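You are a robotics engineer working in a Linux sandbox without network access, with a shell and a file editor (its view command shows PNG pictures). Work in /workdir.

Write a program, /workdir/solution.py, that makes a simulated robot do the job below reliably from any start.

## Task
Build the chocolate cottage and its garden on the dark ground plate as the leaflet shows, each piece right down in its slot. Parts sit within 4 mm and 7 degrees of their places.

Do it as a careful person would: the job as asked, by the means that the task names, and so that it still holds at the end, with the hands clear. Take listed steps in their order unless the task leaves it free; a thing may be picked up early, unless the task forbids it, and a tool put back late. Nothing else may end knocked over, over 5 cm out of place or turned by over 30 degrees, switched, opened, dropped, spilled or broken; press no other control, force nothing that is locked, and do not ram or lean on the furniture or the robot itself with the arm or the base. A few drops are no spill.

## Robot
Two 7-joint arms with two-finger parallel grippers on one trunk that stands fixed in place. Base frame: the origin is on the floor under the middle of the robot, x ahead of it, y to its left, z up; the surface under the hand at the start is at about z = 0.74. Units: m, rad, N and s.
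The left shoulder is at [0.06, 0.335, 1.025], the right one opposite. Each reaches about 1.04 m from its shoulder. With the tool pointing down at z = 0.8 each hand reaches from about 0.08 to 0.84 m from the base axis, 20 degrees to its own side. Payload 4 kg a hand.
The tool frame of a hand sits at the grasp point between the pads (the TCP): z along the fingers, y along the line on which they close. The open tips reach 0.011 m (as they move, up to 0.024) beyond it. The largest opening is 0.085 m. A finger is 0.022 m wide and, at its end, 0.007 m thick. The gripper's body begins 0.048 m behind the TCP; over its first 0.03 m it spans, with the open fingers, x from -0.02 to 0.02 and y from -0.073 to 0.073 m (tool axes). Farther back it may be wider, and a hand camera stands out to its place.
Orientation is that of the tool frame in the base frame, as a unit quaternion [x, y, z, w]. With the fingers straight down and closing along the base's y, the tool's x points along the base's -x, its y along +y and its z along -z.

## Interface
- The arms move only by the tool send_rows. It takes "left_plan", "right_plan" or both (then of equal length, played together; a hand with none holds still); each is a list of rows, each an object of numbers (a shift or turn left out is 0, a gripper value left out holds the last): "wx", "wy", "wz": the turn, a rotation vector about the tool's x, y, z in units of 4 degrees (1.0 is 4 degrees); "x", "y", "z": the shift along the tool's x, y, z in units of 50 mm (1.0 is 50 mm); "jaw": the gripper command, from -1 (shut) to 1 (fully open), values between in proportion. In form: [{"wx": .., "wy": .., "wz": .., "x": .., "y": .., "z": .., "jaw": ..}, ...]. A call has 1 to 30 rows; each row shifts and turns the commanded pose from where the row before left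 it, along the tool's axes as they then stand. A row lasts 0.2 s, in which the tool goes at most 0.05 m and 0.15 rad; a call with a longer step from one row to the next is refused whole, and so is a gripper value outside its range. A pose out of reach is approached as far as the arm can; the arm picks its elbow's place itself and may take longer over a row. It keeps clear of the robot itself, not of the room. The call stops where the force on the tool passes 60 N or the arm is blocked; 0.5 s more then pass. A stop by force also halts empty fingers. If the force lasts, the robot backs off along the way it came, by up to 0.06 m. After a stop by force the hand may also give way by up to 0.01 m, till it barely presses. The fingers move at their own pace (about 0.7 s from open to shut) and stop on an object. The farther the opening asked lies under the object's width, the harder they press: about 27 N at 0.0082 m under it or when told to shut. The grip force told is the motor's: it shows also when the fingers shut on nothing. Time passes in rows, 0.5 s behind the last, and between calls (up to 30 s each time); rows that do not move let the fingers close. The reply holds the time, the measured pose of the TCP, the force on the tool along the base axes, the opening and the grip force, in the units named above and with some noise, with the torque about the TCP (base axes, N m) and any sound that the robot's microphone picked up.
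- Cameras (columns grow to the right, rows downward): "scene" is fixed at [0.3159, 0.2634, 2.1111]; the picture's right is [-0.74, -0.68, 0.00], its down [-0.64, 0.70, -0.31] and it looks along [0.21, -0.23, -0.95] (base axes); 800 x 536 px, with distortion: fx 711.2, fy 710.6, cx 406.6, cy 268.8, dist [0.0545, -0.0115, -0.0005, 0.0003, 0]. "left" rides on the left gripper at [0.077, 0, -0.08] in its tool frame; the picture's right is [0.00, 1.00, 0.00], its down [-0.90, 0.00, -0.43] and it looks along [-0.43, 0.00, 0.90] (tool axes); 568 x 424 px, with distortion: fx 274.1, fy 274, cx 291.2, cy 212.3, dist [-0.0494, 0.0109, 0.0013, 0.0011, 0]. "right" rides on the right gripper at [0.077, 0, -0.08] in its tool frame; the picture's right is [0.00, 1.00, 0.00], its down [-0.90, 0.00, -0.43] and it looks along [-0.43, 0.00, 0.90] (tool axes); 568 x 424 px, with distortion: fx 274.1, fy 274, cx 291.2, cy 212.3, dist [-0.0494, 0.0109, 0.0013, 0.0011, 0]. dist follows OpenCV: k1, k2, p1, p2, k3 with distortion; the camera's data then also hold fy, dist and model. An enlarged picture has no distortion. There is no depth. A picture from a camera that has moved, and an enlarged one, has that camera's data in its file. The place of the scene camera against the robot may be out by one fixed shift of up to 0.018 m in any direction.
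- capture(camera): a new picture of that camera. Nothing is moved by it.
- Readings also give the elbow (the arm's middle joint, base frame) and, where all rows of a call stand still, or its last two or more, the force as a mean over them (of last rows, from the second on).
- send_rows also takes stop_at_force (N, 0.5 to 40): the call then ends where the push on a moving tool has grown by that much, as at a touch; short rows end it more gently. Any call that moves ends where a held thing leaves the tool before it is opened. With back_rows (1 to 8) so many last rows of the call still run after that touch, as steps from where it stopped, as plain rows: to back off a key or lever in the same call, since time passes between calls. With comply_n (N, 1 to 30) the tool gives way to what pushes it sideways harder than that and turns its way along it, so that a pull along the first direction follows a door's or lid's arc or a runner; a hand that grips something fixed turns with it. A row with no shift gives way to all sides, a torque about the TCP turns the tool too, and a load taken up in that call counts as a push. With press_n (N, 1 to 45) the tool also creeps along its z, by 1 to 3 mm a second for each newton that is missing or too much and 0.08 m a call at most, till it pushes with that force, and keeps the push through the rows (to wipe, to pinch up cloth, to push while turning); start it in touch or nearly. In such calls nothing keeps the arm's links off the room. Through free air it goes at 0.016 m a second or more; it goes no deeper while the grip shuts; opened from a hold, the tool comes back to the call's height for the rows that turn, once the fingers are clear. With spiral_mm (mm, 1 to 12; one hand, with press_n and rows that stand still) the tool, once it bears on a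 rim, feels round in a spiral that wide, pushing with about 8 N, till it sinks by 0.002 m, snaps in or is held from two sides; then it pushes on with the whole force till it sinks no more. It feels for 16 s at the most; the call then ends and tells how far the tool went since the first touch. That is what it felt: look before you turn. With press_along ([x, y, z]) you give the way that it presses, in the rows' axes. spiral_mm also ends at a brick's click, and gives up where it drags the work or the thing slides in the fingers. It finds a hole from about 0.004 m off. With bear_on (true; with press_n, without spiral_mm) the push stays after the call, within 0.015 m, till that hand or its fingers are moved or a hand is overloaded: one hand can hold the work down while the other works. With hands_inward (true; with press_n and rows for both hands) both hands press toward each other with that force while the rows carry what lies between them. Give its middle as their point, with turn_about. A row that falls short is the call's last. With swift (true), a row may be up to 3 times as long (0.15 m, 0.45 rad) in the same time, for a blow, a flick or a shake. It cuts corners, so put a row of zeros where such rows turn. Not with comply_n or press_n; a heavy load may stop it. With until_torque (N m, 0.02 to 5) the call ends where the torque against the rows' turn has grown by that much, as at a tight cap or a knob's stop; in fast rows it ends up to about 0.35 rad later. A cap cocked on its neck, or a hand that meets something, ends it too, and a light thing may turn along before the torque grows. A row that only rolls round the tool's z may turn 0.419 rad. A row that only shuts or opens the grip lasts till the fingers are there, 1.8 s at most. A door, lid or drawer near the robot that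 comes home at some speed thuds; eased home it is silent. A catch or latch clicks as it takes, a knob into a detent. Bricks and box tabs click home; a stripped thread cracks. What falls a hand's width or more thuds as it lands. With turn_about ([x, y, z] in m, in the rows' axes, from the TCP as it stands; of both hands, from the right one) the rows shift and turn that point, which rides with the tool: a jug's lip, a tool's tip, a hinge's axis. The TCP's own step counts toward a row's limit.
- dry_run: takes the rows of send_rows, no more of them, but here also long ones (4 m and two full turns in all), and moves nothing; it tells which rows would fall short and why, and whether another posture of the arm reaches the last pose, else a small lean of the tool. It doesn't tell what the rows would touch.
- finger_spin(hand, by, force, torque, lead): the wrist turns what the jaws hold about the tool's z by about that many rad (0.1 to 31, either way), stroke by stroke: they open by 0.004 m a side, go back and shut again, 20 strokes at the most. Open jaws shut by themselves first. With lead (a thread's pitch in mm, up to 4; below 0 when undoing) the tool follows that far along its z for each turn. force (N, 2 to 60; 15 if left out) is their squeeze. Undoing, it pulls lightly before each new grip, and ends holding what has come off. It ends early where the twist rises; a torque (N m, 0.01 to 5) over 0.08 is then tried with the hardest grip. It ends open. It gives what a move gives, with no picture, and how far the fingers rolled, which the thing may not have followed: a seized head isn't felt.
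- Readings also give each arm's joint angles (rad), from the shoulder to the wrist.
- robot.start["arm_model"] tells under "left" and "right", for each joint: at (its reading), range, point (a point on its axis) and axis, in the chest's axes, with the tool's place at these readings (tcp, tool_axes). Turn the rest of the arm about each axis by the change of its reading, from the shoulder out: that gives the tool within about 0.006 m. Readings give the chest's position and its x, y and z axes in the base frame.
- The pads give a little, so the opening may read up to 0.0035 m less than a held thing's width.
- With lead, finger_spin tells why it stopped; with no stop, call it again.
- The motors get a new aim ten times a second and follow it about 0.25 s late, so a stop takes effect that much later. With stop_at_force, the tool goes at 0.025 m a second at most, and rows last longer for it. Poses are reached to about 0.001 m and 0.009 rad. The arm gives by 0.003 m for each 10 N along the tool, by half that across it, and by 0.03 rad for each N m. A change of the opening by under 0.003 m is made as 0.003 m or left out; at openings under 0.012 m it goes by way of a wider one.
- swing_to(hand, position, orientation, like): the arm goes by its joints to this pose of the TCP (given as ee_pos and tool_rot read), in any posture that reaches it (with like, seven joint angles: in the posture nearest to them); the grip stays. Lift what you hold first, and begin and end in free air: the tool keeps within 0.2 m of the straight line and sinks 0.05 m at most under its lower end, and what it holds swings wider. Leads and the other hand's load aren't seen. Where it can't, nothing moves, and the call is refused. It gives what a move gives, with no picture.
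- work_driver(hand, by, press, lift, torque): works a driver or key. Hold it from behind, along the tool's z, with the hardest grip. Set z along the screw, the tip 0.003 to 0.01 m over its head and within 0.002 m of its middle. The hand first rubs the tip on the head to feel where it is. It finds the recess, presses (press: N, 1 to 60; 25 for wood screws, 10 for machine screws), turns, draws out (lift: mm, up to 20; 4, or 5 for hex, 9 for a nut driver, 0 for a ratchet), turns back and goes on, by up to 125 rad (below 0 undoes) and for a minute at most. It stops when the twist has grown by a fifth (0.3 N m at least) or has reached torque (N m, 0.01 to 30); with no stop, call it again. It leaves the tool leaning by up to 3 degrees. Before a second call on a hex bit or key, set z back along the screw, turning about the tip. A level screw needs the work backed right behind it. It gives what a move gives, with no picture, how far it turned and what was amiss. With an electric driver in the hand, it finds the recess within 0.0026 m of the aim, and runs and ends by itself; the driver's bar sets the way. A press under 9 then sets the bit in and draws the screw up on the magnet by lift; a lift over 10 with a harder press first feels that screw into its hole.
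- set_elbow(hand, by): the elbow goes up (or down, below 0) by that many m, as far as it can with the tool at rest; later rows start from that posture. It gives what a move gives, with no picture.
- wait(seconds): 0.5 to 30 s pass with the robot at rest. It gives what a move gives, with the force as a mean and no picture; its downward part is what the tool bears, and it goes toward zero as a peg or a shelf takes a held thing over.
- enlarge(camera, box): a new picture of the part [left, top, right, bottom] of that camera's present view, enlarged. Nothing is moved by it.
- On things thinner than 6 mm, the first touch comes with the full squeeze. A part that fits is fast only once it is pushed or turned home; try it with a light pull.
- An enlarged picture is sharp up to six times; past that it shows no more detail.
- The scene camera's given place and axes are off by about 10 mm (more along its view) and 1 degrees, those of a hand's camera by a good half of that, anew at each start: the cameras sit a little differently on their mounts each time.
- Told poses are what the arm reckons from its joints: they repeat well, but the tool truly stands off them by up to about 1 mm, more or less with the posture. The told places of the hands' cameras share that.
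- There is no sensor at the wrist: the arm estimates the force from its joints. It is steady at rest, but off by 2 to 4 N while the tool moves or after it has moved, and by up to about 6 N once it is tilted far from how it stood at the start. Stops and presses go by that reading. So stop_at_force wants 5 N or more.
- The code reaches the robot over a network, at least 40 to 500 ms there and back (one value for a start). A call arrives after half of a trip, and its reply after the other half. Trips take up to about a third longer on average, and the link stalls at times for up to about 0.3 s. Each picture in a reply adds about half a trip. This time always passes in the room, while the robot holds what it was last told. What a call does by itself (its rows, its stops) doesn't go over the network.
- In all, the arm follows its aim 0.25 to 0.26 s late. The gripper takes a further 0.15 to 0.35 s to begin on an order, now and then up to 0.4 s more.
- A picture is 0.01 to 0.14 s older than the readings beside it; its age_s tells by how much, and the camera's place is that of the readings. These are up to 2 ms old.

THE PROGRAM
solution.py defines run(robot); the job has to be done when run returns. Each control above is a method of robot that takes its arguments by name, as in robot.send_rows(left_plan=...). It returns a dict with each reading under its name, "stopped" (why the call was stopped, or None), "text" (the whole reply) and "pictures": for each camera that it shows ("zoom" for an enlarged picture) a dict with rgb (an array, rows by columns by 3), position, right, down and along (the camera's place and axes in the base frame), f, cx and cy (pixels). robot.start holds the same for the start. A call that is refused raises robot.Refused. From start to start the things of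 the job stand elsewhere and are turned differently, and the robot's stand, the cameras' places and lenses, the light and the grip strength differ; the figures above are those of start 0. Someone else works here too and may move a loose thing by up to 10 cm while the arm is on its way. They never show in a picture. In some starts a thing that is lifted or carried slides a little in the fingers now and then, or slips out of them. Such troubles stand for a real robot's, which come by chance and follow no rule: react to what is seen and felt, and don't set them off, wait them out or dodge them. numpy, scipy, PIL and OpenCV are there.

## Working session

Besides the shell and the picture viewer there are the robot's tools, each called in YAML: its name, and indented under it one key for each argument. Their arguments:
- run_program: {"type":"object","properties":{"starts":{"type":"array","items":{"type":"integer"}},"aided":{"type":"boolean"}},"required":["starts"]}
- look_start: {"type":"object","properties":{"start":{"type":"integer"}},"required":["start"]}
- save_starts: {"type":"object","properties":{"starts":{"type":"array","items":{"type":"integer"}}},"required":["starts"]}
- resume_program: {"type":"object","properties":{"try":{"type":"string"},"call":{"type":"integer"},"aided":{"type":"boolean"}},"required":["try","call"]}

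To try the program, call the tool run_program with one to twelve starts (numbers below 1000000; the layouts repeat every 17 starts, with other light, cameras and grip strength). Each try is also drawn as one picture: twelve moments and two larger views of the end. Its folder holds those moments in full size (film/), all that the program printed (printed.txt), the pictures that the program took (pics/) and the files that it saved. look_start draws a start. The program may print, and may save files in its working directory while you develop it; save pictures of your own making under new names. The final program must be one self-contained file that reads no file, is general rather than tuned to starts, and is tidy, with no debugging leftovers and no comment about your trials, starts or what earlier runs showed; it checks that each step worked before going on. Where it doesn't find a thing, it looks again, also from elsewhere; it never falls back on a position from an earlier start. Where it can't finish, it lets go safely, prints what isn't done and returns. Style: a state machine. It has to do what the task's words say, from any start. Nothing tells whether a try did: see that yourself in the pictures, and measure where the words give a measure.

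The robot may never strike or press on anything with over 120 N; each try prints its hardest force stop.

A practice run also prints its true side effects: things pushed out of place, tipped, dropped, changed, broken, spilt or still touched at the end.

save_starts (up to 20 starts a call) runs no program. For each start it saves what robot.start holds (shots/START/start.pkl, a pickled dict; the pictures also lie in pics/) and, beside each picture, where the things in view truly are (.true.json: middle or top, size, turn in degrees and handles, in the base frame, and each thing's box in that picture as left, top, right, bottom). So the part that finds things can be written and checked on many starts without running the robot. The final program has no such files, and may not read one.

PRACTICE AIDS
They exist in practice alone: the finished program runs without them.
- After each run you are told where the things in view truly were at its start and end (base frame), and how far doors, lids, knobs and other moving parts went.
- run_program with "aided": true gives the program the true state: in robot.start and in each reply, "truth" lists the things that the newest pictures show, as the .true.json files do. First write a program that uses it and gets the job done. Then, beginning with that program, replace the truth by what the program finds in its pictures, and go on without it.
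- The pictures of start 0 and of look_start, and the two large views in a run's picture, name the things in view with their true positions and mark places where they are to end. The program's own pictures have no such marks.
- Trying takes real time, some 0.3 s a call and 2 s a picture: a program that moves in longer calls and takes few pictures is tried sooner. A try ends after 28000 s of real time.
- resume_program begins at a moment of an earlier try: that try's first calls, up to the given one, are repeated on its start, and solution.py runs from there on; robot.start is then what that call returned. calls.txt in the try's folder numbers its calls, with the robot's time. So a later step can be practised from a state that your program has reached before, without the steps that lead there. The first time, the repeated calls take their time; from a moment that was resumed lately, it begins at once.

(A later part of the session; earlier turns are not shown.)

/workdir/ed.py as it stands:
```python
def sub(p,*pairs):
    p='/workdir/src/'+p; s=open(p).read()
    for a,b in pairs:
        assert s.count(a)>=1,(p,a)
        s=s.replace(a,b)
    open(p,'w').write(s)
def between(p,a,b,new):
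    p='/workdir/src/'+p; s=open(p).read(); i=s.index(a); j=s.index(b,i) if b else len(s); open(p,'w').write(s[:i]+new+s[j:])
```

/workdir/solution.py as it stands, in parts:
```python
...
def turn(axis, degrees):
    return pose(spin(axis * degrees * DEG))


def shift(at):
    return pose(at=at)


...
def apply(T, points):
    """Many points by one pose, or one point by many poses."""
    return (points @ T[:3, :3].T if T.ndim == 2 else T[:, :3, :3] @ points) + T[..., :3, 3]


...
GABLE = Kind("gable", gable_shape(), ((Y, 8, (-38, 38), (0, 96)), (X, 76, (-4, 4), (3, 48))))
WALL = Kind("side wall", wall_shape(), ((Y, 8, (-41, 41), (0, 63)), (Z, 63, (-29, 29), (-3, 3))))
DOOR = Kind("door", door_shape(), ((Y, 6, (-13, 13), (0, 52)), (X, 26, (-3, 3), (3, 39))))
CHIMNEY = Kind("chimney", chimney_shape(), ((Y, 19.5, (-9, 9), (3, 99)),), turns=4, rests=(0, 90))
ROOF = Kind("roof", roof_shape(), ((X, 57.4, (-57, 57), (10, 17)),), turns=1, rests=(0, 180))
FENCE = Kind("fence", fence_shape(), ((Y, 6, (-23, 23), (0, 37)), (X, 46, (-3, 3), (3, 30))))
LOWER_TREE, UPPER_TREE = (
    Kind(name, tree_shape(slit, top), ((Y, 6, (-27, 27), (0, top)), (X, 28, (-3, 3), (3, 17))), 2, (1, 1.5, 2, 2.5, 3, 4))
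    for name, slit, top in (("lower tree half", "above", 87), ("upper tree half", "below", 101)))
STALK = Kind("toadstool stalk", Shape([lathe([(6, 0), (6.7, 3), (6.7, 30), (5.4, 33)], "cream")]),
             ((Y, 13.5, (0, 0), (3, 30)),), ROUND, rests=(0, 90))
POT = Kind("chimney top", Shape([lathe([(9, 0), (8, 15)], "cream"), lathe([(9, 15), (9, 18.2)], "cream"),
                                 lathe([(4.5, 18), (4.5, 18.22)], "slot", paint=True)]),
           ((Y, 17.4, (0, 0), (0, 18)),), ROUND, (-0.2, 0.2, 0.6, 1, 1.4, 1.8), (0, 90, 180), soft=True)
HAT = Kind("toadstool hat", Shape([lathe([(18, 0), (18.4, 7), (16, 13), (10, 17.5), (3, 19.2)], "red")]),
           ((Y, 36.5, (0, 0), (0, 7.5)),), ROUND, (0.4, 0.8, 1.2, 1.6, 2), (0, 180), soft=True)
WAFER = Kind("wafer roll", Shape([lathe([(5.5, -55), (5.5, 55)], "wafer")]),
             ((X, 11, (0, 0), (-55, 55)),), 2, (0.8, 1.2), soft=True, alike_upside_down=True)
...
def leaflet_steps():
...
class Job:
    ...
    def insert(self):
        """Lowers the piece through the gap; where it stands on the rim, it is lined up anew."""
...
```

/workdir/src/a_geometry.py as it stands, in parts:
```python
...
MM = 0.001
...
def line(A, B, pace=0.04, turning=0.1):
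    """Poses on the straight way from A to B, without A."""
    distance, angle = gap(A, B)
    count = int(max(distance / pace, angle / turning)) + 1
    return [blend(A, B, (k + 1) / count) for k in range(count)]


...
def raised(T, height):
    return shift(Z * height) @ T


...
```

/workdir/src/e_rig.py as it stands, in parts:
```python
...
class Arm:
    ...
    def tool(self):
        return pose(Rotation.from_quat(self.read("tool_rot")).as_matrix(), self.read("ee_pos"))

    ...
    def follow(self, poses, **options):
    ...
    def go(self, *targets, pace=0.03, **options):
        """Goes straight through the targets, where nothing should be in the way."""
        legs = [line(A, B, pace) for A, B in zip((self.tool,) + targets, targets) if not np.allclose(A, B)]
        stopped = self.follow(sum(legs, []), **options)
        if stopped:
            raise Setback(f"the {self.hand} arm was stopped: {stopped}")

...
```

```bash
cd /workdir; ls runs | cut -d_ -f1 | uniq -c | awk '$1>4'; cat build.py; head -8 src/a_geometry.py; sed -n 1350,1364p solution.py; awk 'length>128' solution.py | wc -l; grep -n "#" solution.py | grep -v -- "-----" | cut -c1-170
```

```text
      6 014
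      8 016
      8 018
      8 020
      8 023
      8 026
      8 029
      8 030
      8 032
"""build.py [extra files...]: concatenates src/*.py (+ dev trailers) into solution.py"""
import sys,glob
text=''.join(open(f).read() for f in sorted(glob.glob('/workdir/src/*.py')))
for f in sys.argv[1:]: text+='\n\n'+open(f).read()
open('/workdir/solution.py','w').write(text); print(len(text.splitlines()),'lines')
from contextlib import suppress
from dataclasses import dataclass, replace
from enum import Enum, auto
from functools import cached_property, lru_cache
from itertools import product

import cv2
import numpy as np
        self.load = None
        self.set_jaws(self.width + 2 * gap_)

    def set_down(self, tool):
        """Lowers the load till it touches, about at this pose of the tool, and lets it go."""
        piece = self.load
        self.go(raised(tool, self.tool[2, 3] - tool[2, 3]))
        self.follow(line(self.tool, raised(tool, 0.012), 4 * MM) + line(raised(tool, 0.012), raised(
            tool, -3 * MM * (not piece.kind.soft)), 2 * MM), stop_at_force=6)
        piece.put(piece.pose)
        self.let_go(PICK_GAP)

    def sight(self, tool, things, zoom=1):
        """What the camera would see with the tool at this pose."""
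        return Sight(*(zoom * v for v in self.lens), Frame(tool), self.mount, things)
0
419:    turns: int = 2                  # it looks the same after 1 / turns of a turn about z
420:    squeezes: tuple = ()            # what a hard grip would mark is felt for: the jaws are sent so many mm under its width
421:    rests: tuple = (90,)            # turns about x in which it rests safely on the table, the usual one first
497:    narrows: tuple = (PLATE_TOP - SLOT_FLOOR,)      # heights at which it enters a gap
498:    let_go: float = 0                               # height at which it is let go
499:    leeway: float = 1                               # how much wider than a slot that gap is
500:    slants: tuple = ()                              # poses over which it enters the first gaps, instead of the seat
691:TONES = np.array([(3, 0, 1 / 3), (-3, -3, 1 / 3), (0, 3, 1 / 3)])     # from log colour to two hues and the brightness
692:DARKNESS = 12                                                         # added to colours before their log is taken
767:        seen = (ahead[0] < 0.25 * MM) & ~by_a_hand      # a hand's outline could pass for an edge close behind it
800:        trust = hue_step / (hue_step + np.abs(light_step) + 0.15)       # shadows change the light, but not the hue
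1011:STRANGE = 17        # the unlikeness above which a pixel is taken to show something else altogether
1012:BLURS = (0, 2, 5)   # a coarse search lets the evidence spread by so many pixels
1100:        gains[-1] = np.minimum(gains[-1], 3 * gains[-2] + 0.03)      # one view alone does not tell how far a thing is
1143:# Doubts about a held piece's known place, in the tool's axes: once it was seen there, as gripped, and after slides.
1147:FAINT_GRIP, GENTLE_GRIP = 0.35, 1.1     # N: a soft piece is felt at all, and is held well enough
1148:LIGHT_GRIP, FIRM_GRIP, HARD_GRIP = 4.5, 13, 27      # N: enough for a thin piece, for a thick one, and too much for two hands
1149:THIN = 10 * MM                          # on thinner things the jaws press either lightly or with all their force
1150:LIGHT_SQUEEZE = 1.5 * MM                # for a light grip they are sent so far under the width
1151:JAW_STEP = 3.3 * MM                     # by less than this they cannot be tightened
1383:PICK_GAP, RELEASE_GAP = 6 * MM, 3.5 * MM       # between each open jaw and the part
1384:LEAST_ROOMS = (1.2 * MM, 0.3 * MM, -0.4 * MM)  # between the hand and other things, as far as need drives it
1386:ACROSS = 0.17                                  # farther than this past the middle, a hand is on the other arm's side
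1545:PASS_BACK = 0.07        # how far from its grip a hand waits in a hand-over
1655:    pushed: np.ndarray = None       # if the hand only pushes the piece, the pose that this should bring it to
1758:PUSH_GAP, LANE = 3.5 * MM, 8 * MM      # the fingers come down so far behind the piece, and touch it so far to each side
1856:CARRY_ROOM = 0.025      # between a carried piece, however it may come to hang, and what lies under it
1890:    LEDGES = ((0, 0), (0, 0.05), (0.05, 0.05), (0.02, 0.13), (0.11, 0.11))      # higher, and nearer to the shoulder
2006:HEADROOM = 0.14         # nothing on the table stands higher, but for the leaflet at its back
2010:SURE, CERTAIN = 0.7, 0.85       # the share of its edges that a thing has to show to be found again, or at first
2082:            if legs and len(legs) > 1 and legs[0][1] is None:       # after a straight start, the joints are read anew
2393:GATE = 2.5 * MM                 # a piece is lined up this far over a gap that it has to enter
2395:PUSHES = ((7, 1.3 * MM), (12, 2.5 * MM))        # force, and how near to its goal it has to bring the piece
2396:DEEP = 4.5 * MM                 # a piece that still stops this near to its seat is let go, to be judged in full view
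2397:NUDGES = 0.8 * np.array([                       # mm along the plate's x and y and degrees, by which it is aimed aside in turn
2400:TRIES = 30      # so often it may choose anew or recover without getting further; a vain search or plan counts sixfold
2429:        self.shaken = False     # whether a falling piece may have hit the work
```

```bash
cd /workdir; cat > /tmp/e.py <<'E'
from ed import *
sub('a_geometry.py',('from contextlib import suppress\n','''"""Builds the chocolate cottage and its garden.

Things are found by fitting the edges of their models to the hand cameras' pictures. For each step of the leaflet a grip
is planned that serves both where the piece lies and where it goes, if need be with a hand-over. One hand sets the piece
while the other one watches. The class Job, at the end, is the state machine that leads through all this.
"""
from contextlib import suppress
'''))
sub('e_rig.py',('''        piece = self.load
        self.go(raised(tool, self.tool[2, 3] - tool[2, 3]))
        self.follow(line(self.tool, raised(tool, 0.012), 4 * MM) + line(raised(tool, 0.012), raised(
            tool, -3 * MM * (not piece.kind.soft)), 2 * MM), stop_at_force=6)
''','''        piece = self.load
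        near, end = raised(tool, 0.012), raised(tool, -3 * MM * (not piece.kind.soft))
        self.go(raised(tool, self.tool[2, 3] - tool[2, 3]))
        self.follow(line(self.tool, near, 4 * MM) + line(near, end, 2 * MM), stop_at_force=6)
'''))
E
PYTHONPATH=. python3 /tmp/e.py; python3 build.py; python3 -c "import solution; print(solution.run)"; diff -r old/src_032 src; md5sum solution.py; cp solution.py old/final_a.py
```

```text
2806 lines
<function run at 0x7eff747560c0>
diff -r old/src_032/a_geometry.py src/a_geometry.py
0a1,6
> """Builds the chocolate cottage and its garden.
> 
> Things are found by fitting the edges of their models to the hand cameras' pictures. For each step of the leaflet a grip
> is planned that serves both where the piece lies and where it goes, if need be with a hand-over. One hand sets the piece
> while the other one watches. The class Job, at the end, is the state machine that leads through all this.
> """
diff -r old/src_032/e_rig.py src/e_rig.py
217a218
>         near, end = raised(tool, 0.012), raised(tool, -3 * MM * (not piece.kind.soft))
219,220c220
<         self.follow(line(self.tool, raised(tool, 0.012), 4 * MM) + line(raised(tool, 0.012), raised(
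<             tool, -3 * MM * (not piece.kind.soft)), 2 * MM), stop_at_force=6)
---
>         self.follow(line(self.tool, near, 4 * MM) + line(near, end, 2 * MM), stop_at_force=6)
diff -r old/src_032/i_job.py src/i_job.py
7a8
> DEEP = 4.5 * MM                 # a piece that still stops this near to its seat is let go, to be judged in full view
108a110,111
>             if not held:
>                 cell.lose(pieces[0], astray=True)
311a315,316
>         if self.pecks > 2 and len(self.narrows) == 1 and height < goal + DEEP / self.step.leeway:
>             return State.RELEASE
eca7cea2f642ef5df0bf035e512f3dd4  solution.py
```

run_program:
  starts: [81,82,83,84,85,86,87,88,89,90]
  aided: false

```text
start 81: the program ran to its end; ended at 1840 s after 807 calls; force stops 0; side effects: none; picture: runs/034_start81/film.png
truly, at the start (base frame, m): chocolate ground plate middle [0.699, -0.062, 0.748], turned -94.0 degrees; chocolate gable middle [0.755, 0.285, 0.792], turned -102.0 degrees; chocolate gable middle [0.706, 0.295, 0.792], turned -102.0 degrees; chocolate side wall middle [0.657, 0.305, 0.775], turned -102.0 degrees; chocolate side wall middle [0.608, 0.315, 0.775], turned -102.0 degrees; pink chocolate door middle [0.584, 0.198, 0.77], turned -102.0 degrees; chocolate chimney middle [0.716, 0.171, 0.799], turned -102.0 degrees; toadstool stalk middle [0.648, 0.185, 0.76], turned -102.0 degrees; lower tree half middle [0.664, -0.316, 0.787], turned -103.0 degrees; upper tree half middle [0.644, -0.404, 0.794], turned -103.0 degrees; chocolate fence middle [0.616, -0.305, 0.762], turned -103.0 degrees; chocolate fence middle [0.595, -0.393, 0.762], turned -103.0 degrees; chocolate fence middle [0.567, -0.294, 0.762], turned -103.0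 degrees; chocolate roof middle [0.785, -0.256, 0.749], turned -100.0 degrees; chocolate roof middle [0.861, -0.384, 0.749], turned -94.0 degrees; wafer roll middle [0.651, -0.502, 0.745], turned -81.0 degrees
truly, at the end (base frame, m): chocolate ground plate middle [0.699, -0.062, 0.748], turned -94.0 degrees; chocolate gable middle [0.675, -0.065, 0.796], turned -94.0 degrees; chocolate gable middle [0.767, -0.072, 0.796], turned -94.0 degrees; chocolate side wall middle [0.723, -0.035, 0.779], turned -4.0 degrees; chocolate side wall middle [0.718, -0.102, 0.779], turned -4.0 degrees; pink chocolate door middle [0.664, -0.064, 0.774], turned -94.0 degrees; chocolate chimney middle [0.733, -0.142, 0.803], turned 176.0 degrees; toadstool stalk middle [0.664, -0.154, 0.764], turned -123.0 degrees; lower tree half middle [0.732, 0.022, 0.791], turned -94.0 degrees; upper tree half middle [0.731, 0.022, 0.798], turned 176.0 degrees; chocolate fence middle [0.622, -0.106, 0.766], turned -95.0 degrees; chocolate fence middle [0.633, 0.034, 0.766], turned -95.0 degrees; chocolate fence middle [0.629, -0.016, 0.766], turned -94.0 degrees; chocolate roof middle [0.719, -0.091, 0.824], turned -94.0 degrees; chocolate roof middle [0.723, -0.046, 0.824], turned 86.0 degrees; wafer roll middle [0.722, -0.068, 0.85], turned -94.0 degrees
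The back gable is in its place.
The front gable is in its place.
The right wall is in its place.
The left wall is in its place.
The chimney is in its place.
The door is in its place.
The right roof is in its place.
The left roof is in its place.
The chimney top is in its place.
The wafer roll is in its place.
The toadstool stalk is in its place.
The lower tree half is in its place.
The toadstool hat is in its place.
The upper tree half is in its place.
The middle fence is in its place.
The left fence is in its place.
The right fence is in its place.
The cottage and its garden are built.

start 82: the program ran to its end; ended at 1405 s after 824 calls; force stops 0; side effects: none; picture: runs/034_start82/film.png
truly, at the start (base frame, m): chocolate ground plate middle [0.696, -0.059, 0.748], turned -88.0 degrees; chocolate gable middle [0.742, 0.31, 0.792], turned -79.0 degrees; chocolate gable middle [0.693, 0.301, 0.792], turned -79.0 degrees; chocolate side wall middle [0.644, 0.291, 0.775], turned -79.0 degrees; chocolate side wall middle [0.595, 0.281, 0.775], turned -79.0 degrees; pink chocolate door middle [0.619, 0.163, 0.77], turned -79.0 degrees; chocolate chimney middle [0.751, 0.19, 0.799], turned -79.0 degrees; toadstool stalk middle [0.682, 0.176, 0.76], turned -79.0 degrees; lower tree half middle [0.66, -0.267, 0.787], turned -90.0 degrees; upper tree half middle [0.659, -0.357, 0.794], turned -90.0 degrees; chocolate fence middle [0.61, -0.267, 0.762], turned -90.0 degrees; chocolate fence middle [0.609, -0.357, 0.762], turned -90.0 degrees; chocolate fence middle [0.56, -0.266, 0.762], turned -90.0 degrees; chocolate roof middle [0.792, -0.285, 0.749], turned -88.0 degrees; chocolate roof middle [0.775, -0.389, 0.749], turned -98.0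 degrees; wafer roll middle [0.82, -0.488, 0.745], turned -50.0 degrees
truly, at the end (base frame, m): chocolate ground plate middle [0.696, -0.058, 0.748], turned -88.0 degrees; chocolate gable middle [0.672, -0.064, 0.796], turned -88.0 degrees; chocolate gable middle [0.764, -0.061, 0.796], turned -88.0 degrees; chocolate side wall middle [0.717, -0.029, 0.779], turned 2.0 degrees; chocolate side wall middle [0.72, -0.097, 0.779], turned 2.0 degrees; pink chocolate door middle [0.662, -0.065, 0.774], turned -88.0 degrees; chocolate chimney middle [0.739, -0.134, 0.803], turned 2.0 degrees; toadstool stalk middle [0.672, -0.154, 0.764], turned -88.0 degrees; lower tree half middle [0.718, 0.029, 0.791], turned -88.0 degrees; upper tree half middle [0.718, 0.029, 0.798], turned -178.0 degrees; chocolate fence middle [0.624, -0.112, 0.766], turned -88.0 degrees; chocolate fence middle [0.618, 0.029, 0.766], turned -88.0 degrees; chocolate fence middle [0.621, -0.021, 0.766], turned -88.0 degrees; chocolate roof middle [0.717, -0.04, 0.824], turned 92.0 degrees; chocolate roof middle [0.718, -0.085, 0.824], turned -88.0 degrees; wafer roll middle [0.719, -0.062, 0.85], turned -88.0 degrees
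The back gable is in its place.
The front gable is in its place.
The right wall is in its place.
The left wall is in its place.
The chimney is in its place.
The door is in its place.
The right roof is in its place.
The left roof is in its place.
The chimney top is in its place.
The wafer roll is in its place.
The toadstool stalk is in its place.
The lower tree half is in its place.
The toadstool hat is in its place.
The upper tree half is in its place.
The middle fence is in its place.
The left fence is in its place.
The right fence is in its place.
The cottage and its garden are built.

start 83: the program ran to its end; ended at 1694 s after 905 calls; force stops 0; side effects: none; picture: runs/034_start83/film.png
truly, at the start (base frame, m): chocolate ground plate middle [0.707, -0.065, 0.748], turned -97.0 degrees; chocolate gable middle [0.724, 0.307, 0.792], turned -79.0 degrees; chocolate gable middle [0.675, 0.297, 0.792], turned -79.0 degrees; chocolate side wall middle [0.626, 0.288, 0.775], turned -79.0 degrees; chocolate side wall middle [0.577, 0.278, 0.775], turned -79.0 degrees; pink chocolate door middle [0.6, 0.16, 0.77], turned -79.0 degrees; chocolate chimney middle [0.732, 0.186, 0.799], turned -79.0 degrees; toadstool stalk middle [0.664, 0.173, 0.76], turned -79.0 degrees; lower tree half middle [0.681, -0.289, 0.787], turned -93.0 degrees; upper tree half middle [0.676, -0.379, 0.794], turned -93.0 degrees; chocolate fence middle [0.631, -0.287, 0.762], turned -93.0 degrees; chocolate fence middle [0.626, -0.376, 0.762], turned -93.0 degrees; chocolate fence middle [0.581, -0.284, 0.762], turned -93.0 degrees; chocolate roof middle [0.784, -0.265, 0.749], turned -85.0 degrees; chocolate roof middle [0.795, -0.387, 0.749], turned -104.0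 degrees; wafer roll middle [0.692, -0.49, 0.745], turned -72.0 degrees
truly, at the end (base frame, m): chocolate ground plate middle [0.707, -0.065, 0.748], turned -97.0 degrees; chocolate gable middle [0.682, -0.067, 0.796], turned -97.0 degrees; chocolate gable middle [0.774, -0.078, 0.796], turned -97.0 degrees; chocolate side wall middle [0.732, -0.039, 0.779], turned -7.0 degrees; chocolate side wall middle [0.724, -0.106, 0.779], turned -7.0 degrees; pink chocolate door middle [0.672, -0.066, 0.774], turned -97.0 degrees; chocolate chimney middle [0.737, -0.146, 0.803], turned -7.0 degrees; toadstool stalk middle [0.667, -0.155, 0.764], turned -97.0 degrees; lower tree half middle [0.742, 0.017, 0.791], turned -97.0 degrees; upper tree half middle [0.742, 0.018, 0.798], turned 173.0 degrees; chocolate fence middle [0.627, -0.105, 0.766], turned -97.0 degrees; chocolate fence middle [0.644, 0.034, 0.766], turned -97.0 degrees; chocolate fence middle [0.638, -0.016, 0.766], turned -97.0 degrees; chocolate roof middle [0.726, -0.095, 0.824], turned -97.0 degrees; chocolate roof middle [0.731, -0.05, 0.824], turned 83.0 degrees; wafer roll middle [0.727, -0.072, 0.85], turned -97.0 degrees
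The back gable is in its place.
The front gable is in its place.
The right wall is in its place.
The left wall is in its place.
The chimney is in its place.
The door is in its place.
The right roof is in its place.
Setback in PICK: the roof slipped out of the right hand
Setback in RECOVER: the right arm was stopped: stopped in row 1 (right hand): the held thing left the tool; the commanded pose is now the measured one
The left roof is in its place.
The chimney top is in its place.
The wafer roll is in its place.
The toadstool stalk is in its place.
The lower tree half is in its place.
The toadstool hat is in its place.
The upper tree half is in its place.
The middle fence is in its place.
The left fence is in its place.
The right fence is in its place.
The cottage and its garden are built.

start 84: the program ran to its end; ended at 1456 s after 834 calls; force stops 0; side effects: none; picture: runs/034_start84/film.png
truly, at the start (base frame, m): chocolate ground plate middle [0.7, -0.031, 0.748], turned -100.0 degrees; chocolate gable middle [0.754, 0.342, 0.792], turned -81.0 degrees; chocolate gable middle [0.705, 0.334, 0.792], turned -81.0 degrees; chocolate side wall middle [0.655, 0.327, 0.775], turned -81.0 degrees; chocolate side wall middle [0.606, 0.319, 0.775], turned -81.0 degrees; pink chocolate door middle [0.624, 0.2, 0.77], turned -81.0 degrees; chocolate chimney middle [0.757, 0.221, 0.799], turned -81.0 degrees; toadstool stalk middle [0.688, 0.21, 0.76], turned -81.0 degrees; lower tree half middle [0.643, -0.246, 0.787], turned -84.0 degrees; upper tree half middle [0.652, -0.335, 0.794], turned -84.0 degrees; chocolate fence middle [0.593, -0.251, 0.762], turned -84.0 degrees; chocolate fence middle [0.603, -0.341, 0.762], turned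 -84.0 degrees; chocolate fence middle [0.544, -0.256, 0.762], turned -84.0 degrees; chocolate roof middle [0.827, -0.266, 0.749], turned -116.0 degrees; chocolate roof middle [0.763, -0.39, 0.749], turned -88.0 degrees; wafer roll middle [0.735, -0.495, 0.745], turned -69.0 degrees
truly, at the end (base frame, m): chocolate ground plate middle [0.7, -0.03, 0.748], turned -100.0 degrees; chocolate gable middle [0.676, -0.031, 0.796], turned -100.0 degrees; chocolate gable middle [0.766, -0.047, 0.796], turned -100.0 degrees; chocolate side wall middle [0.727, -0.006, 0.779], turned -10.0 degrees; chocolate side wall middle [0.716, -0.073, 0.779], turned -10.0 degrees; pink chocolate door middle [0.665, -0.03, 0.774], turned -100.0 degrees; chocolate chimney middle [0.727, -0.113, 0.803], turned -99.0 degrees; toadstool stalk middle [0.657, -0.118, 0.764], turned -100.0 degrees; lower tree half middle [0.739, 0.05, 0.791], turned -100.0 degrees; upper tree half middle [0.739, 0.05, 0.798], turned 170.0 degrees; chocolate fence middle [0.643, 0.071, 0.766], turned -100.0 degrees; chocolate fence middle [0.619, -0.067, 0.766], turned -100.0 degrees; chocolate fence middle [0.634, 0.022, 0.766], turned -100.0 degrees; chocolate roof middle [0.725, -0.017, 0.824], turned 80.0 degrees; chocolate roof middle [0.717, -0.061, 0.824], turned -100.0 degrees; wafer roll middle [0.721, -0.039, 0.85], turned -100.0 degrees
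The back gable is in its place.
The front gable is in its place.
The right wall is in its place.
The left wall is in its place.
The chimney is in its place.
The door is in its place.
The right roof is in its place.
The left roof is in its place.
The chimney top is in its place.
The wafer roll is in its place.
The toadstool stalk is in its place.
The lower tree half is in its place.
The toadstool hat is in its place.
The upper tree half is in its place.
The middle fence is in its place.
The left fence is in its place.
The right fence is in its place.
The cottage and its garden are built.

start 85: the program ran to its end; ended at 1491 s after 842 calls; force stops 0; side effects: none; picture: runs/034_start85/film.png
truly, at the start (base frame, m): chocolate ground plate middle [0.722, -0.071, 0.748], turned -95.0 degrees; chocolate gable middle [0.709, 0.341, 0.792], turned -82.0 degrees; chocolate gable middle [0.66, 0.334, 0.792], turned -82.0 degrees; chocolate side wall middle [0.61, 0.327, 0.775], turned -82.0 degrees; chocolate side wall middle [0.561, 0.32, 0.775], turned -82.0 degrees; pink chocolate door middle [0.578, 0.201, 0.77], turned -82.0 degrees; chocolate chimney middle [0.711, 0.22, 0.799], turned -82.0 degrees; toadstool stalk middle [0.642, 0.21, 0.76], turned -82.0 degrees; lower tree half middle [0.662, -0.295, 0.787], turned -98.0 degrees; upper tree half middle [0.65, -0.384, 0.794], turned -98.0 degrees; chocolate fence middle [0.613, -0.288, 0.762], turned -98.0 degrees; chocolate fence middle [0.6, -0.377, 0.762], turned -98.0 degrees; chocolate fence middle [0.563, -0.281, 0.762], turned -98.0 degrees; chocolate roof middle [0.789, -0.274, 0.749], turned -93.0 degrees; chocolate roof middle [0.832, -0.379, 0.749], turned -111.0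 degrees; wafer roll middle [0.726, -0.507, 0.745], turned -119.0 degrees
truly, at the end (base frame, m): chocolate ground plate middle [0.722, -0.071, 0.748], turned -95.0 degrees; chocolate gable middle [0.698, -0.074, 0.796], turned -95.0 degrees; chocolate gable middle [0.79, -0.083, 0.796], turned -95.0 degrees; chocolate side wall middle [0.747, -0.045, 0.779], turned -5.0 degrees; chocolate side wall middle [0.741, -0.112, 0.779], turned -5.0 degrees; pink chocolate door middle [0.688, -0.073, 0.774], turned -95.0 degrees; chocolate chimney middle [0.755, -0.152, 0.803], turned -95.0 degrees; toadstool stalk middle [0.686, -0.163, 0.764], turned -95.0 degrees; lower tree half middle [0.755, 0.012, 0.791], turned -95.0 degrees; upper tree half middle [0.755, 0.012, 0.798], turned 174.0 degrees; chocolate fence middle [0.644, -0.114, 0.766], turned -95.0 degrees; chocolate fence middle [0.657, 0.025, 0.766], turned -95.0 degrees; chocolate fence middle [0.652, -0.024, 0.766], turned -95.0 degrees; chocolate roof middle [0.742, -0.101, 0.824], turned -95.0 degrees; chocolate roof middle [0.746, -0.056, 0.824], turned 85.0 degrees; wafer roll middle [0.744, -0.078, 0.85], turned -95.0 degrees
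The back gable is in its place.
The front gable is in its place.
The right wall is in its place.
The left wall is in its place.
The chimney is in its place.
The door is in its place.
The right roof is in its place.
The left roof is in its place.
The chimney top is in its place.
The wafer roll is in its place.
The toadstool stalk is in its place.
The lower tree half is in its place.
The toadstool hat is in its place.
The upper tree half is in its place.
The middle fence is in its place.
The left fence is in its place.
The right fence is in its place.
The cottage and its garden are built.

start 86: the program ran to its end; ended at 1492 s after 852 calls; force stops 0; side effects: none; picture: runs/034_start86/film.png
truly, at the start (base frame, m): chocolate ground plate middle [0.705, -0.03, 0.748], turned -64.0 degrees; chocolate gable middle [0.7, 0.329, 0.792], turned -93.0 degrees; chocolate gable middle [0.65, 0.331, 0.792], turned -93.0 degrees; chocolate side wall middle [0.6, 0.334, 0.775], turned -93.0 degrees; chocolate side wall middle [0.55, 0.337, 0.775], turned -93.0 degrees; pink chocolate door middle [0.543, 0.217, 0.77], turned -93.0 degrees; chocolate chimney middle [0.678, 0.21, 0.799], turned -93.0 degrees; toadstool stalk middle [0.608, 0.214, 0.76], turned -93.0 degrees; lower tree half middle [0.677, -0.336, 0.787], turned -97.0 degrees; upper tree half middle [0.665, -0.426, 0.794], turned -97.0 degrees; chocolate fence middle [0.627, -0.33, 0.762], turned -97.0 degrees; chocolate fence middle [0.616, -0.419, 0.762], turned -97.0 degrees; chocolate fence middle [0.578, -0.324, 0.762], turned -97.0 degrees; chocolate roof middle [0.83, -0.28, 0.749], turned -86.0 degrees; chocolate roof middle [0.87, -0.384, 0.749], turned -97.0 degrees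; wafer roll middle [0.785, -0.482, 0.745], turned -90.0 degrees
truly, at the end (base frame, m): chocolate ground plate middle [0.705, -0.03, 0.748], turned -64.0 degrees; chocolate gable middle [0.686, -0.045, 0.796], turned 116.0 degrees; chocolate gable middle [0.769, -0.006, 0.796], turned -64.0 degrees; chocolate side wall middle [0.742, -0.056, 0.779], turned 26.0 degrees; chocolate side wall middle [0.713, 0.005, 0.779], turned 26.0 degrees; pink chocolate door middle [0.676, -0.05, 0.774], turned -65.0 degrees; chocolate chimney middle [0.775, -0.083, 0.803], turned -155.0 degrees; toadstool stalk middle [0.721, -0.127, 0.764], turned -79.0 degrees; lower tree half middle [0.691, 0.058, 0.791], turned -65.0 degrees; upper tree half middle [0.691, 0.058, 0.798], turned -154.0 degrees; chocolate fence middle [0.66, -0.108, 0.766], turned -64.0 degrees; chocolate fence middle [0.6, 0.019, 0.766], turned -64.0 degrees; chocolate fence middle [0.622, -0.027, 0.766], turned -65.0 degrees; chocolate roof middle [0.737, -0.046, 0.824], turned -64.0 degrees; chocolate roof middle [0.718, -0.005, 0.824], turned 116.0 degrees; wafer roll middle [0.727, -0.026, 0.85], turned -64.0 degrees
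The back gable is in its place.
The front gable is in its place.
The right wall is in its place.
The left wall is in its place.
The chimney is in its place.
The door is in its place.
The right roof is in its place.
The left roof is in its place.
The chimney top is in its place.
The wafer roll is in its place.
The toadstool stalk is in its place.
The lower tree half is in its place.
The toadstool hat is in its place.
The upper tree half is in its place.
The middle fence is in its place.
The left fence is in its place.
The right fence is in its place.
The cottage and its garden are built.

start 87: the program ran to its end; ended at 1404 s after 802 calls; force stops 0; side effects: none; picture: runs/034_start87/film.png
truly, at the start (base frame, m): chocolate ground plate middle [0.699, -0.049, 0.748], turned -85.0 degrees; chocolate gable middle [0.697, 0.32, 0.792], turned -81.0 degrees; chocolate gable middle [0.647, 0.311, 0.792], turned -81.0 degrees; chocolate side wall middle [0.598, 0.303, 0.775], turned -81.0 degrees; chocolate side wall middle [0.549, 0.295, 0.775], turned -81.0 degrees; pink chocolate door middle [0.568, 0.177, 0.77], turned -81.0 degrees; chocolate chimney middle [0.701, 0.199, 0.799], turned -81.0 degrees; toadstool stalk middle [0.632, 0.187, 0.76], turned -81.0 degrees; lower tree half middle [0.656, -0.302, 0.787], turned -96.0 degrees; upper tree half middle [0.646, -0.392, 0.794], turned -96.0 degrees; chocolate fence middle [0.606, -0.297, 0.762], turned -96.0 degrees; chocolate fence middle [0.597, -0.386, 0.762], turned -96.0 degrees; chocolate fence middle [0.557, -0.291, 0.762], turned -96.0 degrees; chocolate roof middle [0.777, -0.248, 0.749], turned -102.0 degrees; chocolate roof middle [0.891, -0.366, 0.749], turned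 -114.0 degrees; wafer roll middle [0.695, -0.487, 0.745], turned -55.0 degrees
truly, at the end (base frame, m): chocolate ground plate middle [0.699, -0.049, 0.748], turned -85.0 degrees; chocolate gable middle [0.675, -0.056, 0.796], turned -85.0 degrees; chocolate gable middle [0.767, -0.048, 0.796], turned -85.0 degrees; chocolate side wall middle [0.724, -0.086, 0.779], turned 5.0 degrees; pink chocolate door middle [0.665, -0.057, 0.774], turned -85.0 degrees; chocolate chimney middle [0.745, -0.122, 0.803], turned -85.0 degrees; toadstool stalk middle [0.679, -0.145, 0.764], turned -86.0 degrees; lower tree half middle [0.716, 0.039, 0.791], turned -85.0 degrees; upper tree half middle [0.716, 0.039, 0.798], turned -175.0 degrees; chocolate fence middle [0.63, -0.105, 0.766], turned -85.0 degrees; chocolate fence middle [0.617, 0.034, 0.766], turned -85.0 degrees; chocolate fence middle [0.622, -0.015, 0.766], turned -85.0 degrees; chocolate roof middle [0.722, -0.074, 0.824], turned -85.0 degrees; chocolate roof middle [0.719, -0.029, 0.824], turned 95.0 degrees; wafer roll middle [0.721, -0.052, 0.85], turned -85.0 degrees; chimney top middle [0.746, -0.122, 0.858], turned -99.0 degrees
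The back gable is in its place.
The front gable is in its place.
The right wall is in its place.
The left wall is in its place.
The chimney is in its place.
The door is in its place.
The right roof is in its place.
The left roof is in its place.
The chimney top is in its place.
The wafer roll is in its place.
The toadstool stalk is in its place.
The lower tree half is in its place.
The toadstool hat is in its place.
The upper tree half is in its place.
The middle fence is in its place.
The left fence is in its place.
The right fence is in its place.
The cottage and its garden are built.

start 88: the program ran to its end; ended at 1957 s after 981 calls; force stops 0; side effects: none; picture: runs/034_start88/film.png
truly, at the start (base frame, m): chocolate ground plate middle [0.733, -0.051, 0.748], turned -79.0 degrees; chocolate gable middle [0.687, 0.321, 0.792], turned -86.0 degrees; chocolate gable middle [0.637, 0.318, 0.792], turned -86.0 degrees; chocolate side wall middle [0.587, 0.314, 0.775], turned -86.0 degrees; chocolate side wall middle [0.537, 0.31, 0.775], turned -86.0 degrees; pink chocolate door middle [0.546, 0.191, 0.77], turned -86.0 degrees; chocolate chimney middle [0.681, 0.201, 0.799], turned -86.0 degrees; toadstool stalk middle [0.611, 0.195, 0.76], turned -86.0 degrees; lower tree half middle [0.65, -0.273, 0.787], turned -81.0 degrees; upper tree half middle [0.665, -0.362, 0.794], turned -81.0 degrees; chocolate fence middle [0.601, -0.281, 0.762], turned -81.0 degrees; chocolate fence middle [0.616, -0.37, 0.762], turned -81.0 degrees; chocolate fence middle [0.552, -0.289, 0.762], turned -81.0 degrees; chocolate roof middle [0.778, -0.278, 0.749], turned -100.0 degrees; chocolate roof middle [0.792, -0.383, 0.749], turned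 -92.0 degrees; wafer roll middle [0.692, -0.506, 0.745], turned -71.0 degrees
truly, at the end (base frame, m): chocolate ground plate middle [0.734, -0.051, 0.748], turned -79.0 degrees; chocolate gable middle [0.711, -0.061, 0.796], turned -79.0 degrees; chocolate gable middle [0.801, -0.043, 0.796], turned -79.0 degrees; chocolate side wall middle [0.749, -0.019, 0.779], turned 11.0 degrees; chocolate side wall middle [0.762, -0.085, 0.779], turned 11.0 degrees; pink chocolate door middle [0.7, -0.062, 0.774], turned -79.0 degrees; chocolate chimney middle [0.788, -0.119, 0.803], turned -79.0 degrees; toadstool stalk middle [0.724, -0.149, 0.764], turned -106.0 degrees; lower tree half middle [0.741, 0.038, 0.791], turned -79.0 degrees; upper tree half middle [0.742, 0.038, 0.798], turned -169.0 degrees; chocolate fence middle [0.644, 0.023, 0.766], turned -79.0 degrees; chocolate fence middle [0.671, -0.115, 0.766], turned -79.0 degrees; chocolate fence middle [0.653, -0.026, 0.766], turned -79.0 degrees; chocolate roof middle [0.761, -0.074, 0.824], turned -79.0 degrees; chocolate roof middle [0.752, -0.03, 0.824], turned 101.0 degrees; wafer roll middle [0.756, -0.052, 0.85], turned -79.0 degrees
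The back gable is in its place.
The front gable is in its place.
The right wall is in its place.
The left wall is in its place.
The chimney is in its place.
The door is in its place.
The right roof is in its place.
The left roof is in its place.
Setback in PICK: the chimney top is no longer where it was
The chimney top is in its place.
The wafer roll is in its place.
Setback in CARRY: the toadstool stalk slipped out of the right hand
The toadstool stalk is in its place.
The lower tree half is in its place.
The toadstool hat is in its place.
The upper tree half is in its place.
The middle fence is in its place.
The left fence is in its place.
Setback in CARRY: the fence slipped out of the right hand
The right fence is in its place.
The cottage and its garden are built.

start 89: the program ran to its end; ended at 2023 s after 1010 calls; force stops 0; side effects: none; picture: runs/034_start89/film.png
truly, at the start (base frame, m): chocolate ground plate middle [0.707, -0.018, 0.748], turned -100.0 degrees; chocolate gable middle [0.702, 0.328, 0.792], turned -88.0 degrees; chocolate gable middle [0.652, 0.326, 0.792], turned -88.0 degrees; chocolate side wall middle [0.602, 0.325, 0.775], turned -88.0 degrees; chocolate side wall middle [0.552, 0.323, 0.775], turned -88.0 degrees; pink chocolate door middle [0.556, 0.203, 0.77], turned -88.0 degrees; chocolate chimney middle [0.691, 0.208, 0.799], turned -88.0 degrees; toadstool stalk middle [0.621, 0.205, 0.76], turned -88.0 degrees; lower tree half middle [0.664, -0.238, 0.787], turned -89.0 degrees; upper tree half middle [0.667, -0.328, 0.794], turned -89.0 degrees; chocolate fence middle [0.614, -0.239, 0.762], turned -89.0 degrees; chocolate fence middle [0.617, -0.329, 0.762], turned -89.0 degrees; chocolate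 fence middle [0.564, -0.24, 0.762], turned -89.0 degrees; chocolate roof middle [0.774, -0.231, 0.749], turned -102.0 degrees; chocolate roof middle [0.789, -0.371, 0.749], turned -67.0 degrees; wafer roll middle [0.757, -0.486, 0.745], turned -68.0 degrees
truly, at the end (base frame, m): chocolate ground plate middle [0.707, -0.018, 0.748], turned -100.0 degrees; chocolate gable middle [0.683, -0.019, 0.796], turned -100.0 degrees; chocolate side wall middle [0.722, -0.06, 0.779], turned -10.0 degrees; pink chocolate door middle [0.672, -0.017, 0.774], turned -99.0 degrees; chocolate chimney middle [0.734, -0.101, 0.803], turned -99.0 degrees; toadstool stalk middle [0.664, -0.106, 0.764], turned -115.0 degrees; lower tree half middle [0.746, 0.063, 0.791], turned -100.0 degrees; upper tree half middle [0.746, 0.062, 0.798], turned 170.0 degrees; chocolate fence middle [0.649, 0.083, 0.766], turned -100.0 degrees; chocolate fence middle [0.626, -0.055, 0.766], turned -100.0 degrees; chocolate fence middle [0.641, 0.034, 0.766], turned -100.0 degrees; chocolate roof middle [0.724, -0.049, 0.824], turned -100.0 degrees; chocolate roof middle [0.732, -0.004, 0.824], turned 80.0 degrees; wafer roll middle [0.729, -0.027, 0.85], turned -100.0 degrees; chimney top middle [0.734, -0.1, 0.858], turned -115.0 degrees; toadstool hat middle [0.664, -0.106, 0.782], turned -108.0 degrees
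The back gable is in its place.
The front gable is in its place.
The right wall is in its place.
The left wall is in its place.
The chimney is in its place.
The door is in its place.
Setback in CARRY: the roof slipped out of the right hand
The right roof is in its place.
The left roof is in its place.
The chimney top is in its place.
The wafer roll is in its place.
The toadstool stalk is in its place.
The lower tree half is in its place.
The toadstool hat is in its place.
The upper tree half is in its place.
Setback in CARRY: the fence slipped out of the right hand
Setback in HAND_OVER: the right arm finds no free way
Setback in HAND_OVER: the hands find no way to meet
Setback in HAND_OVER: the hands find no way to meet
The middle fence is in its place.
The left fence is in its place.
The right fence is in its place.
The cottage and its garden are built.

start 90: the program ran to its end; ended at 1462 s after 838 calls; force stops 0; side effects: none; picture: runs/034_start90/film.png
truly, at the start (base frame, m): chocolate ground plate middle [0.666, -0.038, 0.748], turned -105.0 degrees; chocolate gable middle [0.723, 0.361, 0.792], turned -75.0 degrees; chocolate gable middle [0.675, 0.347, 0.792], turned -75.0 degrees; chocolate side wall middle [0.627, 0.334, 0.775], turned -75.0 degrees; chocolate side wall middle [0.579, 0.321, 0.775], turned -75.0 degrees; pink chocolate door middle [0.611, 0.205, 0.77], turned -75.0 degrees; chocolate chimney middle [0.741, 0.241, 0.799], turned -75.0 degrees; toadstool stalk middle [0.673, 0.222, 0.76], turned -75.0 degrees; lower tree half middle [0.664, -0.259, 0.787], turned -84.0 degrees; upper tree half middle [0.673, -0.349, 0.794], turned -84.0 degrees; chocolate fence middle [0.614, -0.264, 0.762], turned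 -84.0 degrees; chocolate fence middle [0.623, -0.354, 0.762], turned -84.0 degrees; chocolate fence middle [0.564, -0.269, 0.762], turned -84.0 degrees; chocolate roof middle [0.783, -0.277, 0.749], turned -99.0 degrees; chocolate roof middle [0.778, -0.392, 0.749], turned -94.0 degrees; wafer roll middle [0.736, -0.488, 0.745], turned -104.0 degrees
truly, at the end (base frame, m): chocolate ground plate middle [0.666, -0.038, 0.748], turned -105.0 degrees; chocolate gable middle [0.641, -0.037, 0.796], turned -105.0 degrees; chocolate gable middle [0.73, -0.06, 0.796], turned -105.0 degrees; chocolate side wall middle [0.694, -0.016, 0.779], turned -15.0 degrees; chocolate side wall middle [0.677, -0.081, 0.779], turned -15.0 degrees; pink chocolate door middle [0.631, -0.034, 0.774], turned -105.0 degrees; chocolate chimney middle [0.684, -0.123, 0.803], turned -105.0 degrees; toadstool stalk middle [0.614, -0.122, 0.764], turned -45.0 degrees; lower tree half middle [0.712, 0.039, 0.791], turned -105.0 degrees; upper tree half middle [0.712, 0.039, 0.798], turned 165.0 degrees; chocolate fence middle [0.618, 0.068, 0.766], turned -105.0 degrees; chocolate fence middle [0.581, -0.067, 0.766], turned -105.0 degrees; chocolate fence middle [0.605, 0.02, 0.766], turned -105.0 degrees; chocolate roof middle [0.692, -0.027, 0.824], turned 75.0 degrees; chocolate roof middle [0.68, -0.07, 0.824], turned -105.0 degrees; wafer roll middle [0.686, -0.049, 0.85], turned -105.0 degrees
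The back gable is in its place.
The front gable is in its place.
The right wall is in its place.
The left wall is in its place.
The chimney is in its place.
The door is in its place.
The right roof is in its place.
The left roof is in its place.
The chimney top is in its place.
The wafer roll is in its place.
The toadstool stalk is in its place.
The lower tree half is in its place.
The toadstool hat is in its place.
The upper tree half is in its place.
The middle fence is in its place.
The left fence is in its place.
The right fence is in its place.
The cottage and its garden are built.
```

```bash
cd /workdir; md5sum solution.py runs/034_start81/solution.py; cat > /tmp/fin.py <<'E'
import glob,os,cv2,numpy as np
rows=[]
for s in range(81,91):
    fs=sorted(glob.glob(f'/workdir/runs/034_start{s}/pics/*.png'),key=lambda f:int(os.path.basename(f).split('_')[0]))[-4:]
    ims=[]
    for f in fs:
        im=cv2.imread(f); im=cv2.resize(im,(400,300),interpolation=cv2.INTER_AREA)
        im=np.clip((im/255.)**0.75*255,0,255).astype(np.uint8)
        cv2.putText(im,f'{s} {os.path.basename(f)[:-4]}',(4,18),0,0.6,(0,255,255),2); ims.append(im)
    rows.append(np.hstack(ims))
cv2.imwrite('/workdir/v/fin_a.png',np.vstack(rows[:5])); cv2.imwrite('/workdir/v/fin_b.png',np.vstack(rows[5:]))
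E
python3 /tmp/fin.py
cat > /tmp/meas.py <<'E'
import numpy as np, sys
sys.path.insert(0,'/workdir'); from solution import *
# end positions as reported by the run: plate (x,y,yaw), then pieces (kind,x,y,z)
D={81:((699,-62,-94),"g675,-65,796 g767,-72,796 w723,-35,779 w718,-102,779 d664,-64,774 c733,-142,803 s664,-154,764 l732,22,791 u731,22,798 f622,-106,766 f633,34,766 f629,-16,766 r719,-91,824 r723,-46,824 a722,-68,850"),
82:((696,-58,-88),"g672,-64,796 g764,-61,796 w717,-29,779 w720,-97,779 d662,-65,774 c739,-134,803 s672,-154,764 l718,29,791 u718,29,798 f624,-112,766 f618,29,766 f621,-21,766 r717,-40,824 r718,-85,824 a719,-62,850"),
83:((707,-65,-97),"g682,-67,796 g774,-78,796 w732,-39,779 w724,-106,779 d672,-66,774 c737,-146,803 s667,-155,764 l742,17,791 u742,18,798 f627,-105,766 f644,34,766 f638,-16,766 r726,-95,824 r731,-50,824 a727,-72,850"),
84:((700,-30,-100),"g676,-31,796 g766,-47,796 w727,-6,779 w716,-73,779 d665,-30,774 c727,-113,803 s657,-118,764 l739,50,791 u739,50,798 f643,71,766 f619,-67,766 f634,22,766 r725,-17,824 r717,-61,824 a721,-39,850"),
85:((722,-71,-95),"g698,-74,796 g790,-83,796 w747,-45,779 w741,-112,779 d688,-73,774 c755,-152,803 s686,-163,764 l755,12,791 u755,12,798 f644,-114,766 f657,25,766 f652,-24,766 r742,-101,824 r746,-56,824 a744,-78,850"),
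86:((705,-30,-64),"g686,-45,796 g769,-6,796 w742,-56,779 w713,5,779 d676,-50,774 c775,-83,803 s721,-127,764 l691,58,791 u691,58,798 f660,-108,766 f600,19,766 f622,-27,766 r737,-46,824 r718,-5,824 a727,-26,850"),
87:((699,-49,-85),"g675,-56,796 g767,-48,796 w724,-86,779 d665,-57,774 c745,-122,803 s679,-145,764 l716,39,791 u716,39,798 f630,-105,766 f617,34,766 f622,-15,766 r722,-74,824 r719,-29,824 a721,-52,850 t746,-122,858"),
88:((734,-51,-79),"g711,-61,796 g801,-43,796 w749,-19,779 w762,-85,779 d700,-62,774 c788,-119,803 s724,-149,764 l741,38,791 u742,38,798 f644,23,766 f671,-115,766 f653,-26,766 r761,-74,824 r752,-30,824 a756,-52,850"),
89:((707,-18,-100),"g683,-19,796 w722,-60,779 d672,-17,774 c734,-101,803 s664,-106,764 l746,63,791 u746,62,798 f649,83,766 f626,-55,766 f641,34,766 r724,-49,824 r732,-4,824 a729,-27,850 t734,-100,858 h664,-106,782"),
90:((666,-38,-105),"g641,-37,796 g730,-60,796 w694,-16,779 w677,-81,779 d631,-34,774 c684,-123,803 s614,-122,764 l712,39,791 u712,39,798 f618,68,766 f581,-67,766 f605,20,766 r692,-27,824 r680,-70,824 a686,-49,850")}
K=dict(g=GABLE,w=WALL,d=DOOR,c=CHIMNEY,s=STALK,l=LOWER_TREE,u=UPPER_TREE,f=FENCE,r=ROOF,a=WAFER,t=POT,h=HAT)
for s,((x,y,a),txt) in D.items():
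    P=shift((x*MM,y*MM,0))@turn(Z,a); errs=[]
    for e in txt.split():
        p=np.array(e[1:].split(','),float)[:2]
        errs.append((min(np.linalg.norm(apply(P@st.seat,st.kind.shape.middle)[:2]*1000-p) for st in leaflet_steps() if st.kind is K[e[0]]),e[0]))
    print(s,len(errs),'worst %.1f mm (%s)'%max(errs))
E
python3 /tmp/meas.py
```

```text
eca7cea2f642ef5df0bf035e512f3dd4  solution.py
eca7cea2f642ef5df0bf035e512f3dd4  runs/034_start81/solution.py
81 15 worst 2.1 mm (l)
82 15 worst 1.5 mm (f)
83 15 worst 1.4 mm (a)
84 15 worst 1.3 mm (w)
85 15 worst 1.3 mm (g)
86 15 worst 1.5 mm (g)
87 15 worst 1.5 mm (r)
88 15 worst 1.3 mm (w)
89 15 worst 1.2 mm (t)
90 15 worst 0.8 mm (w)
```

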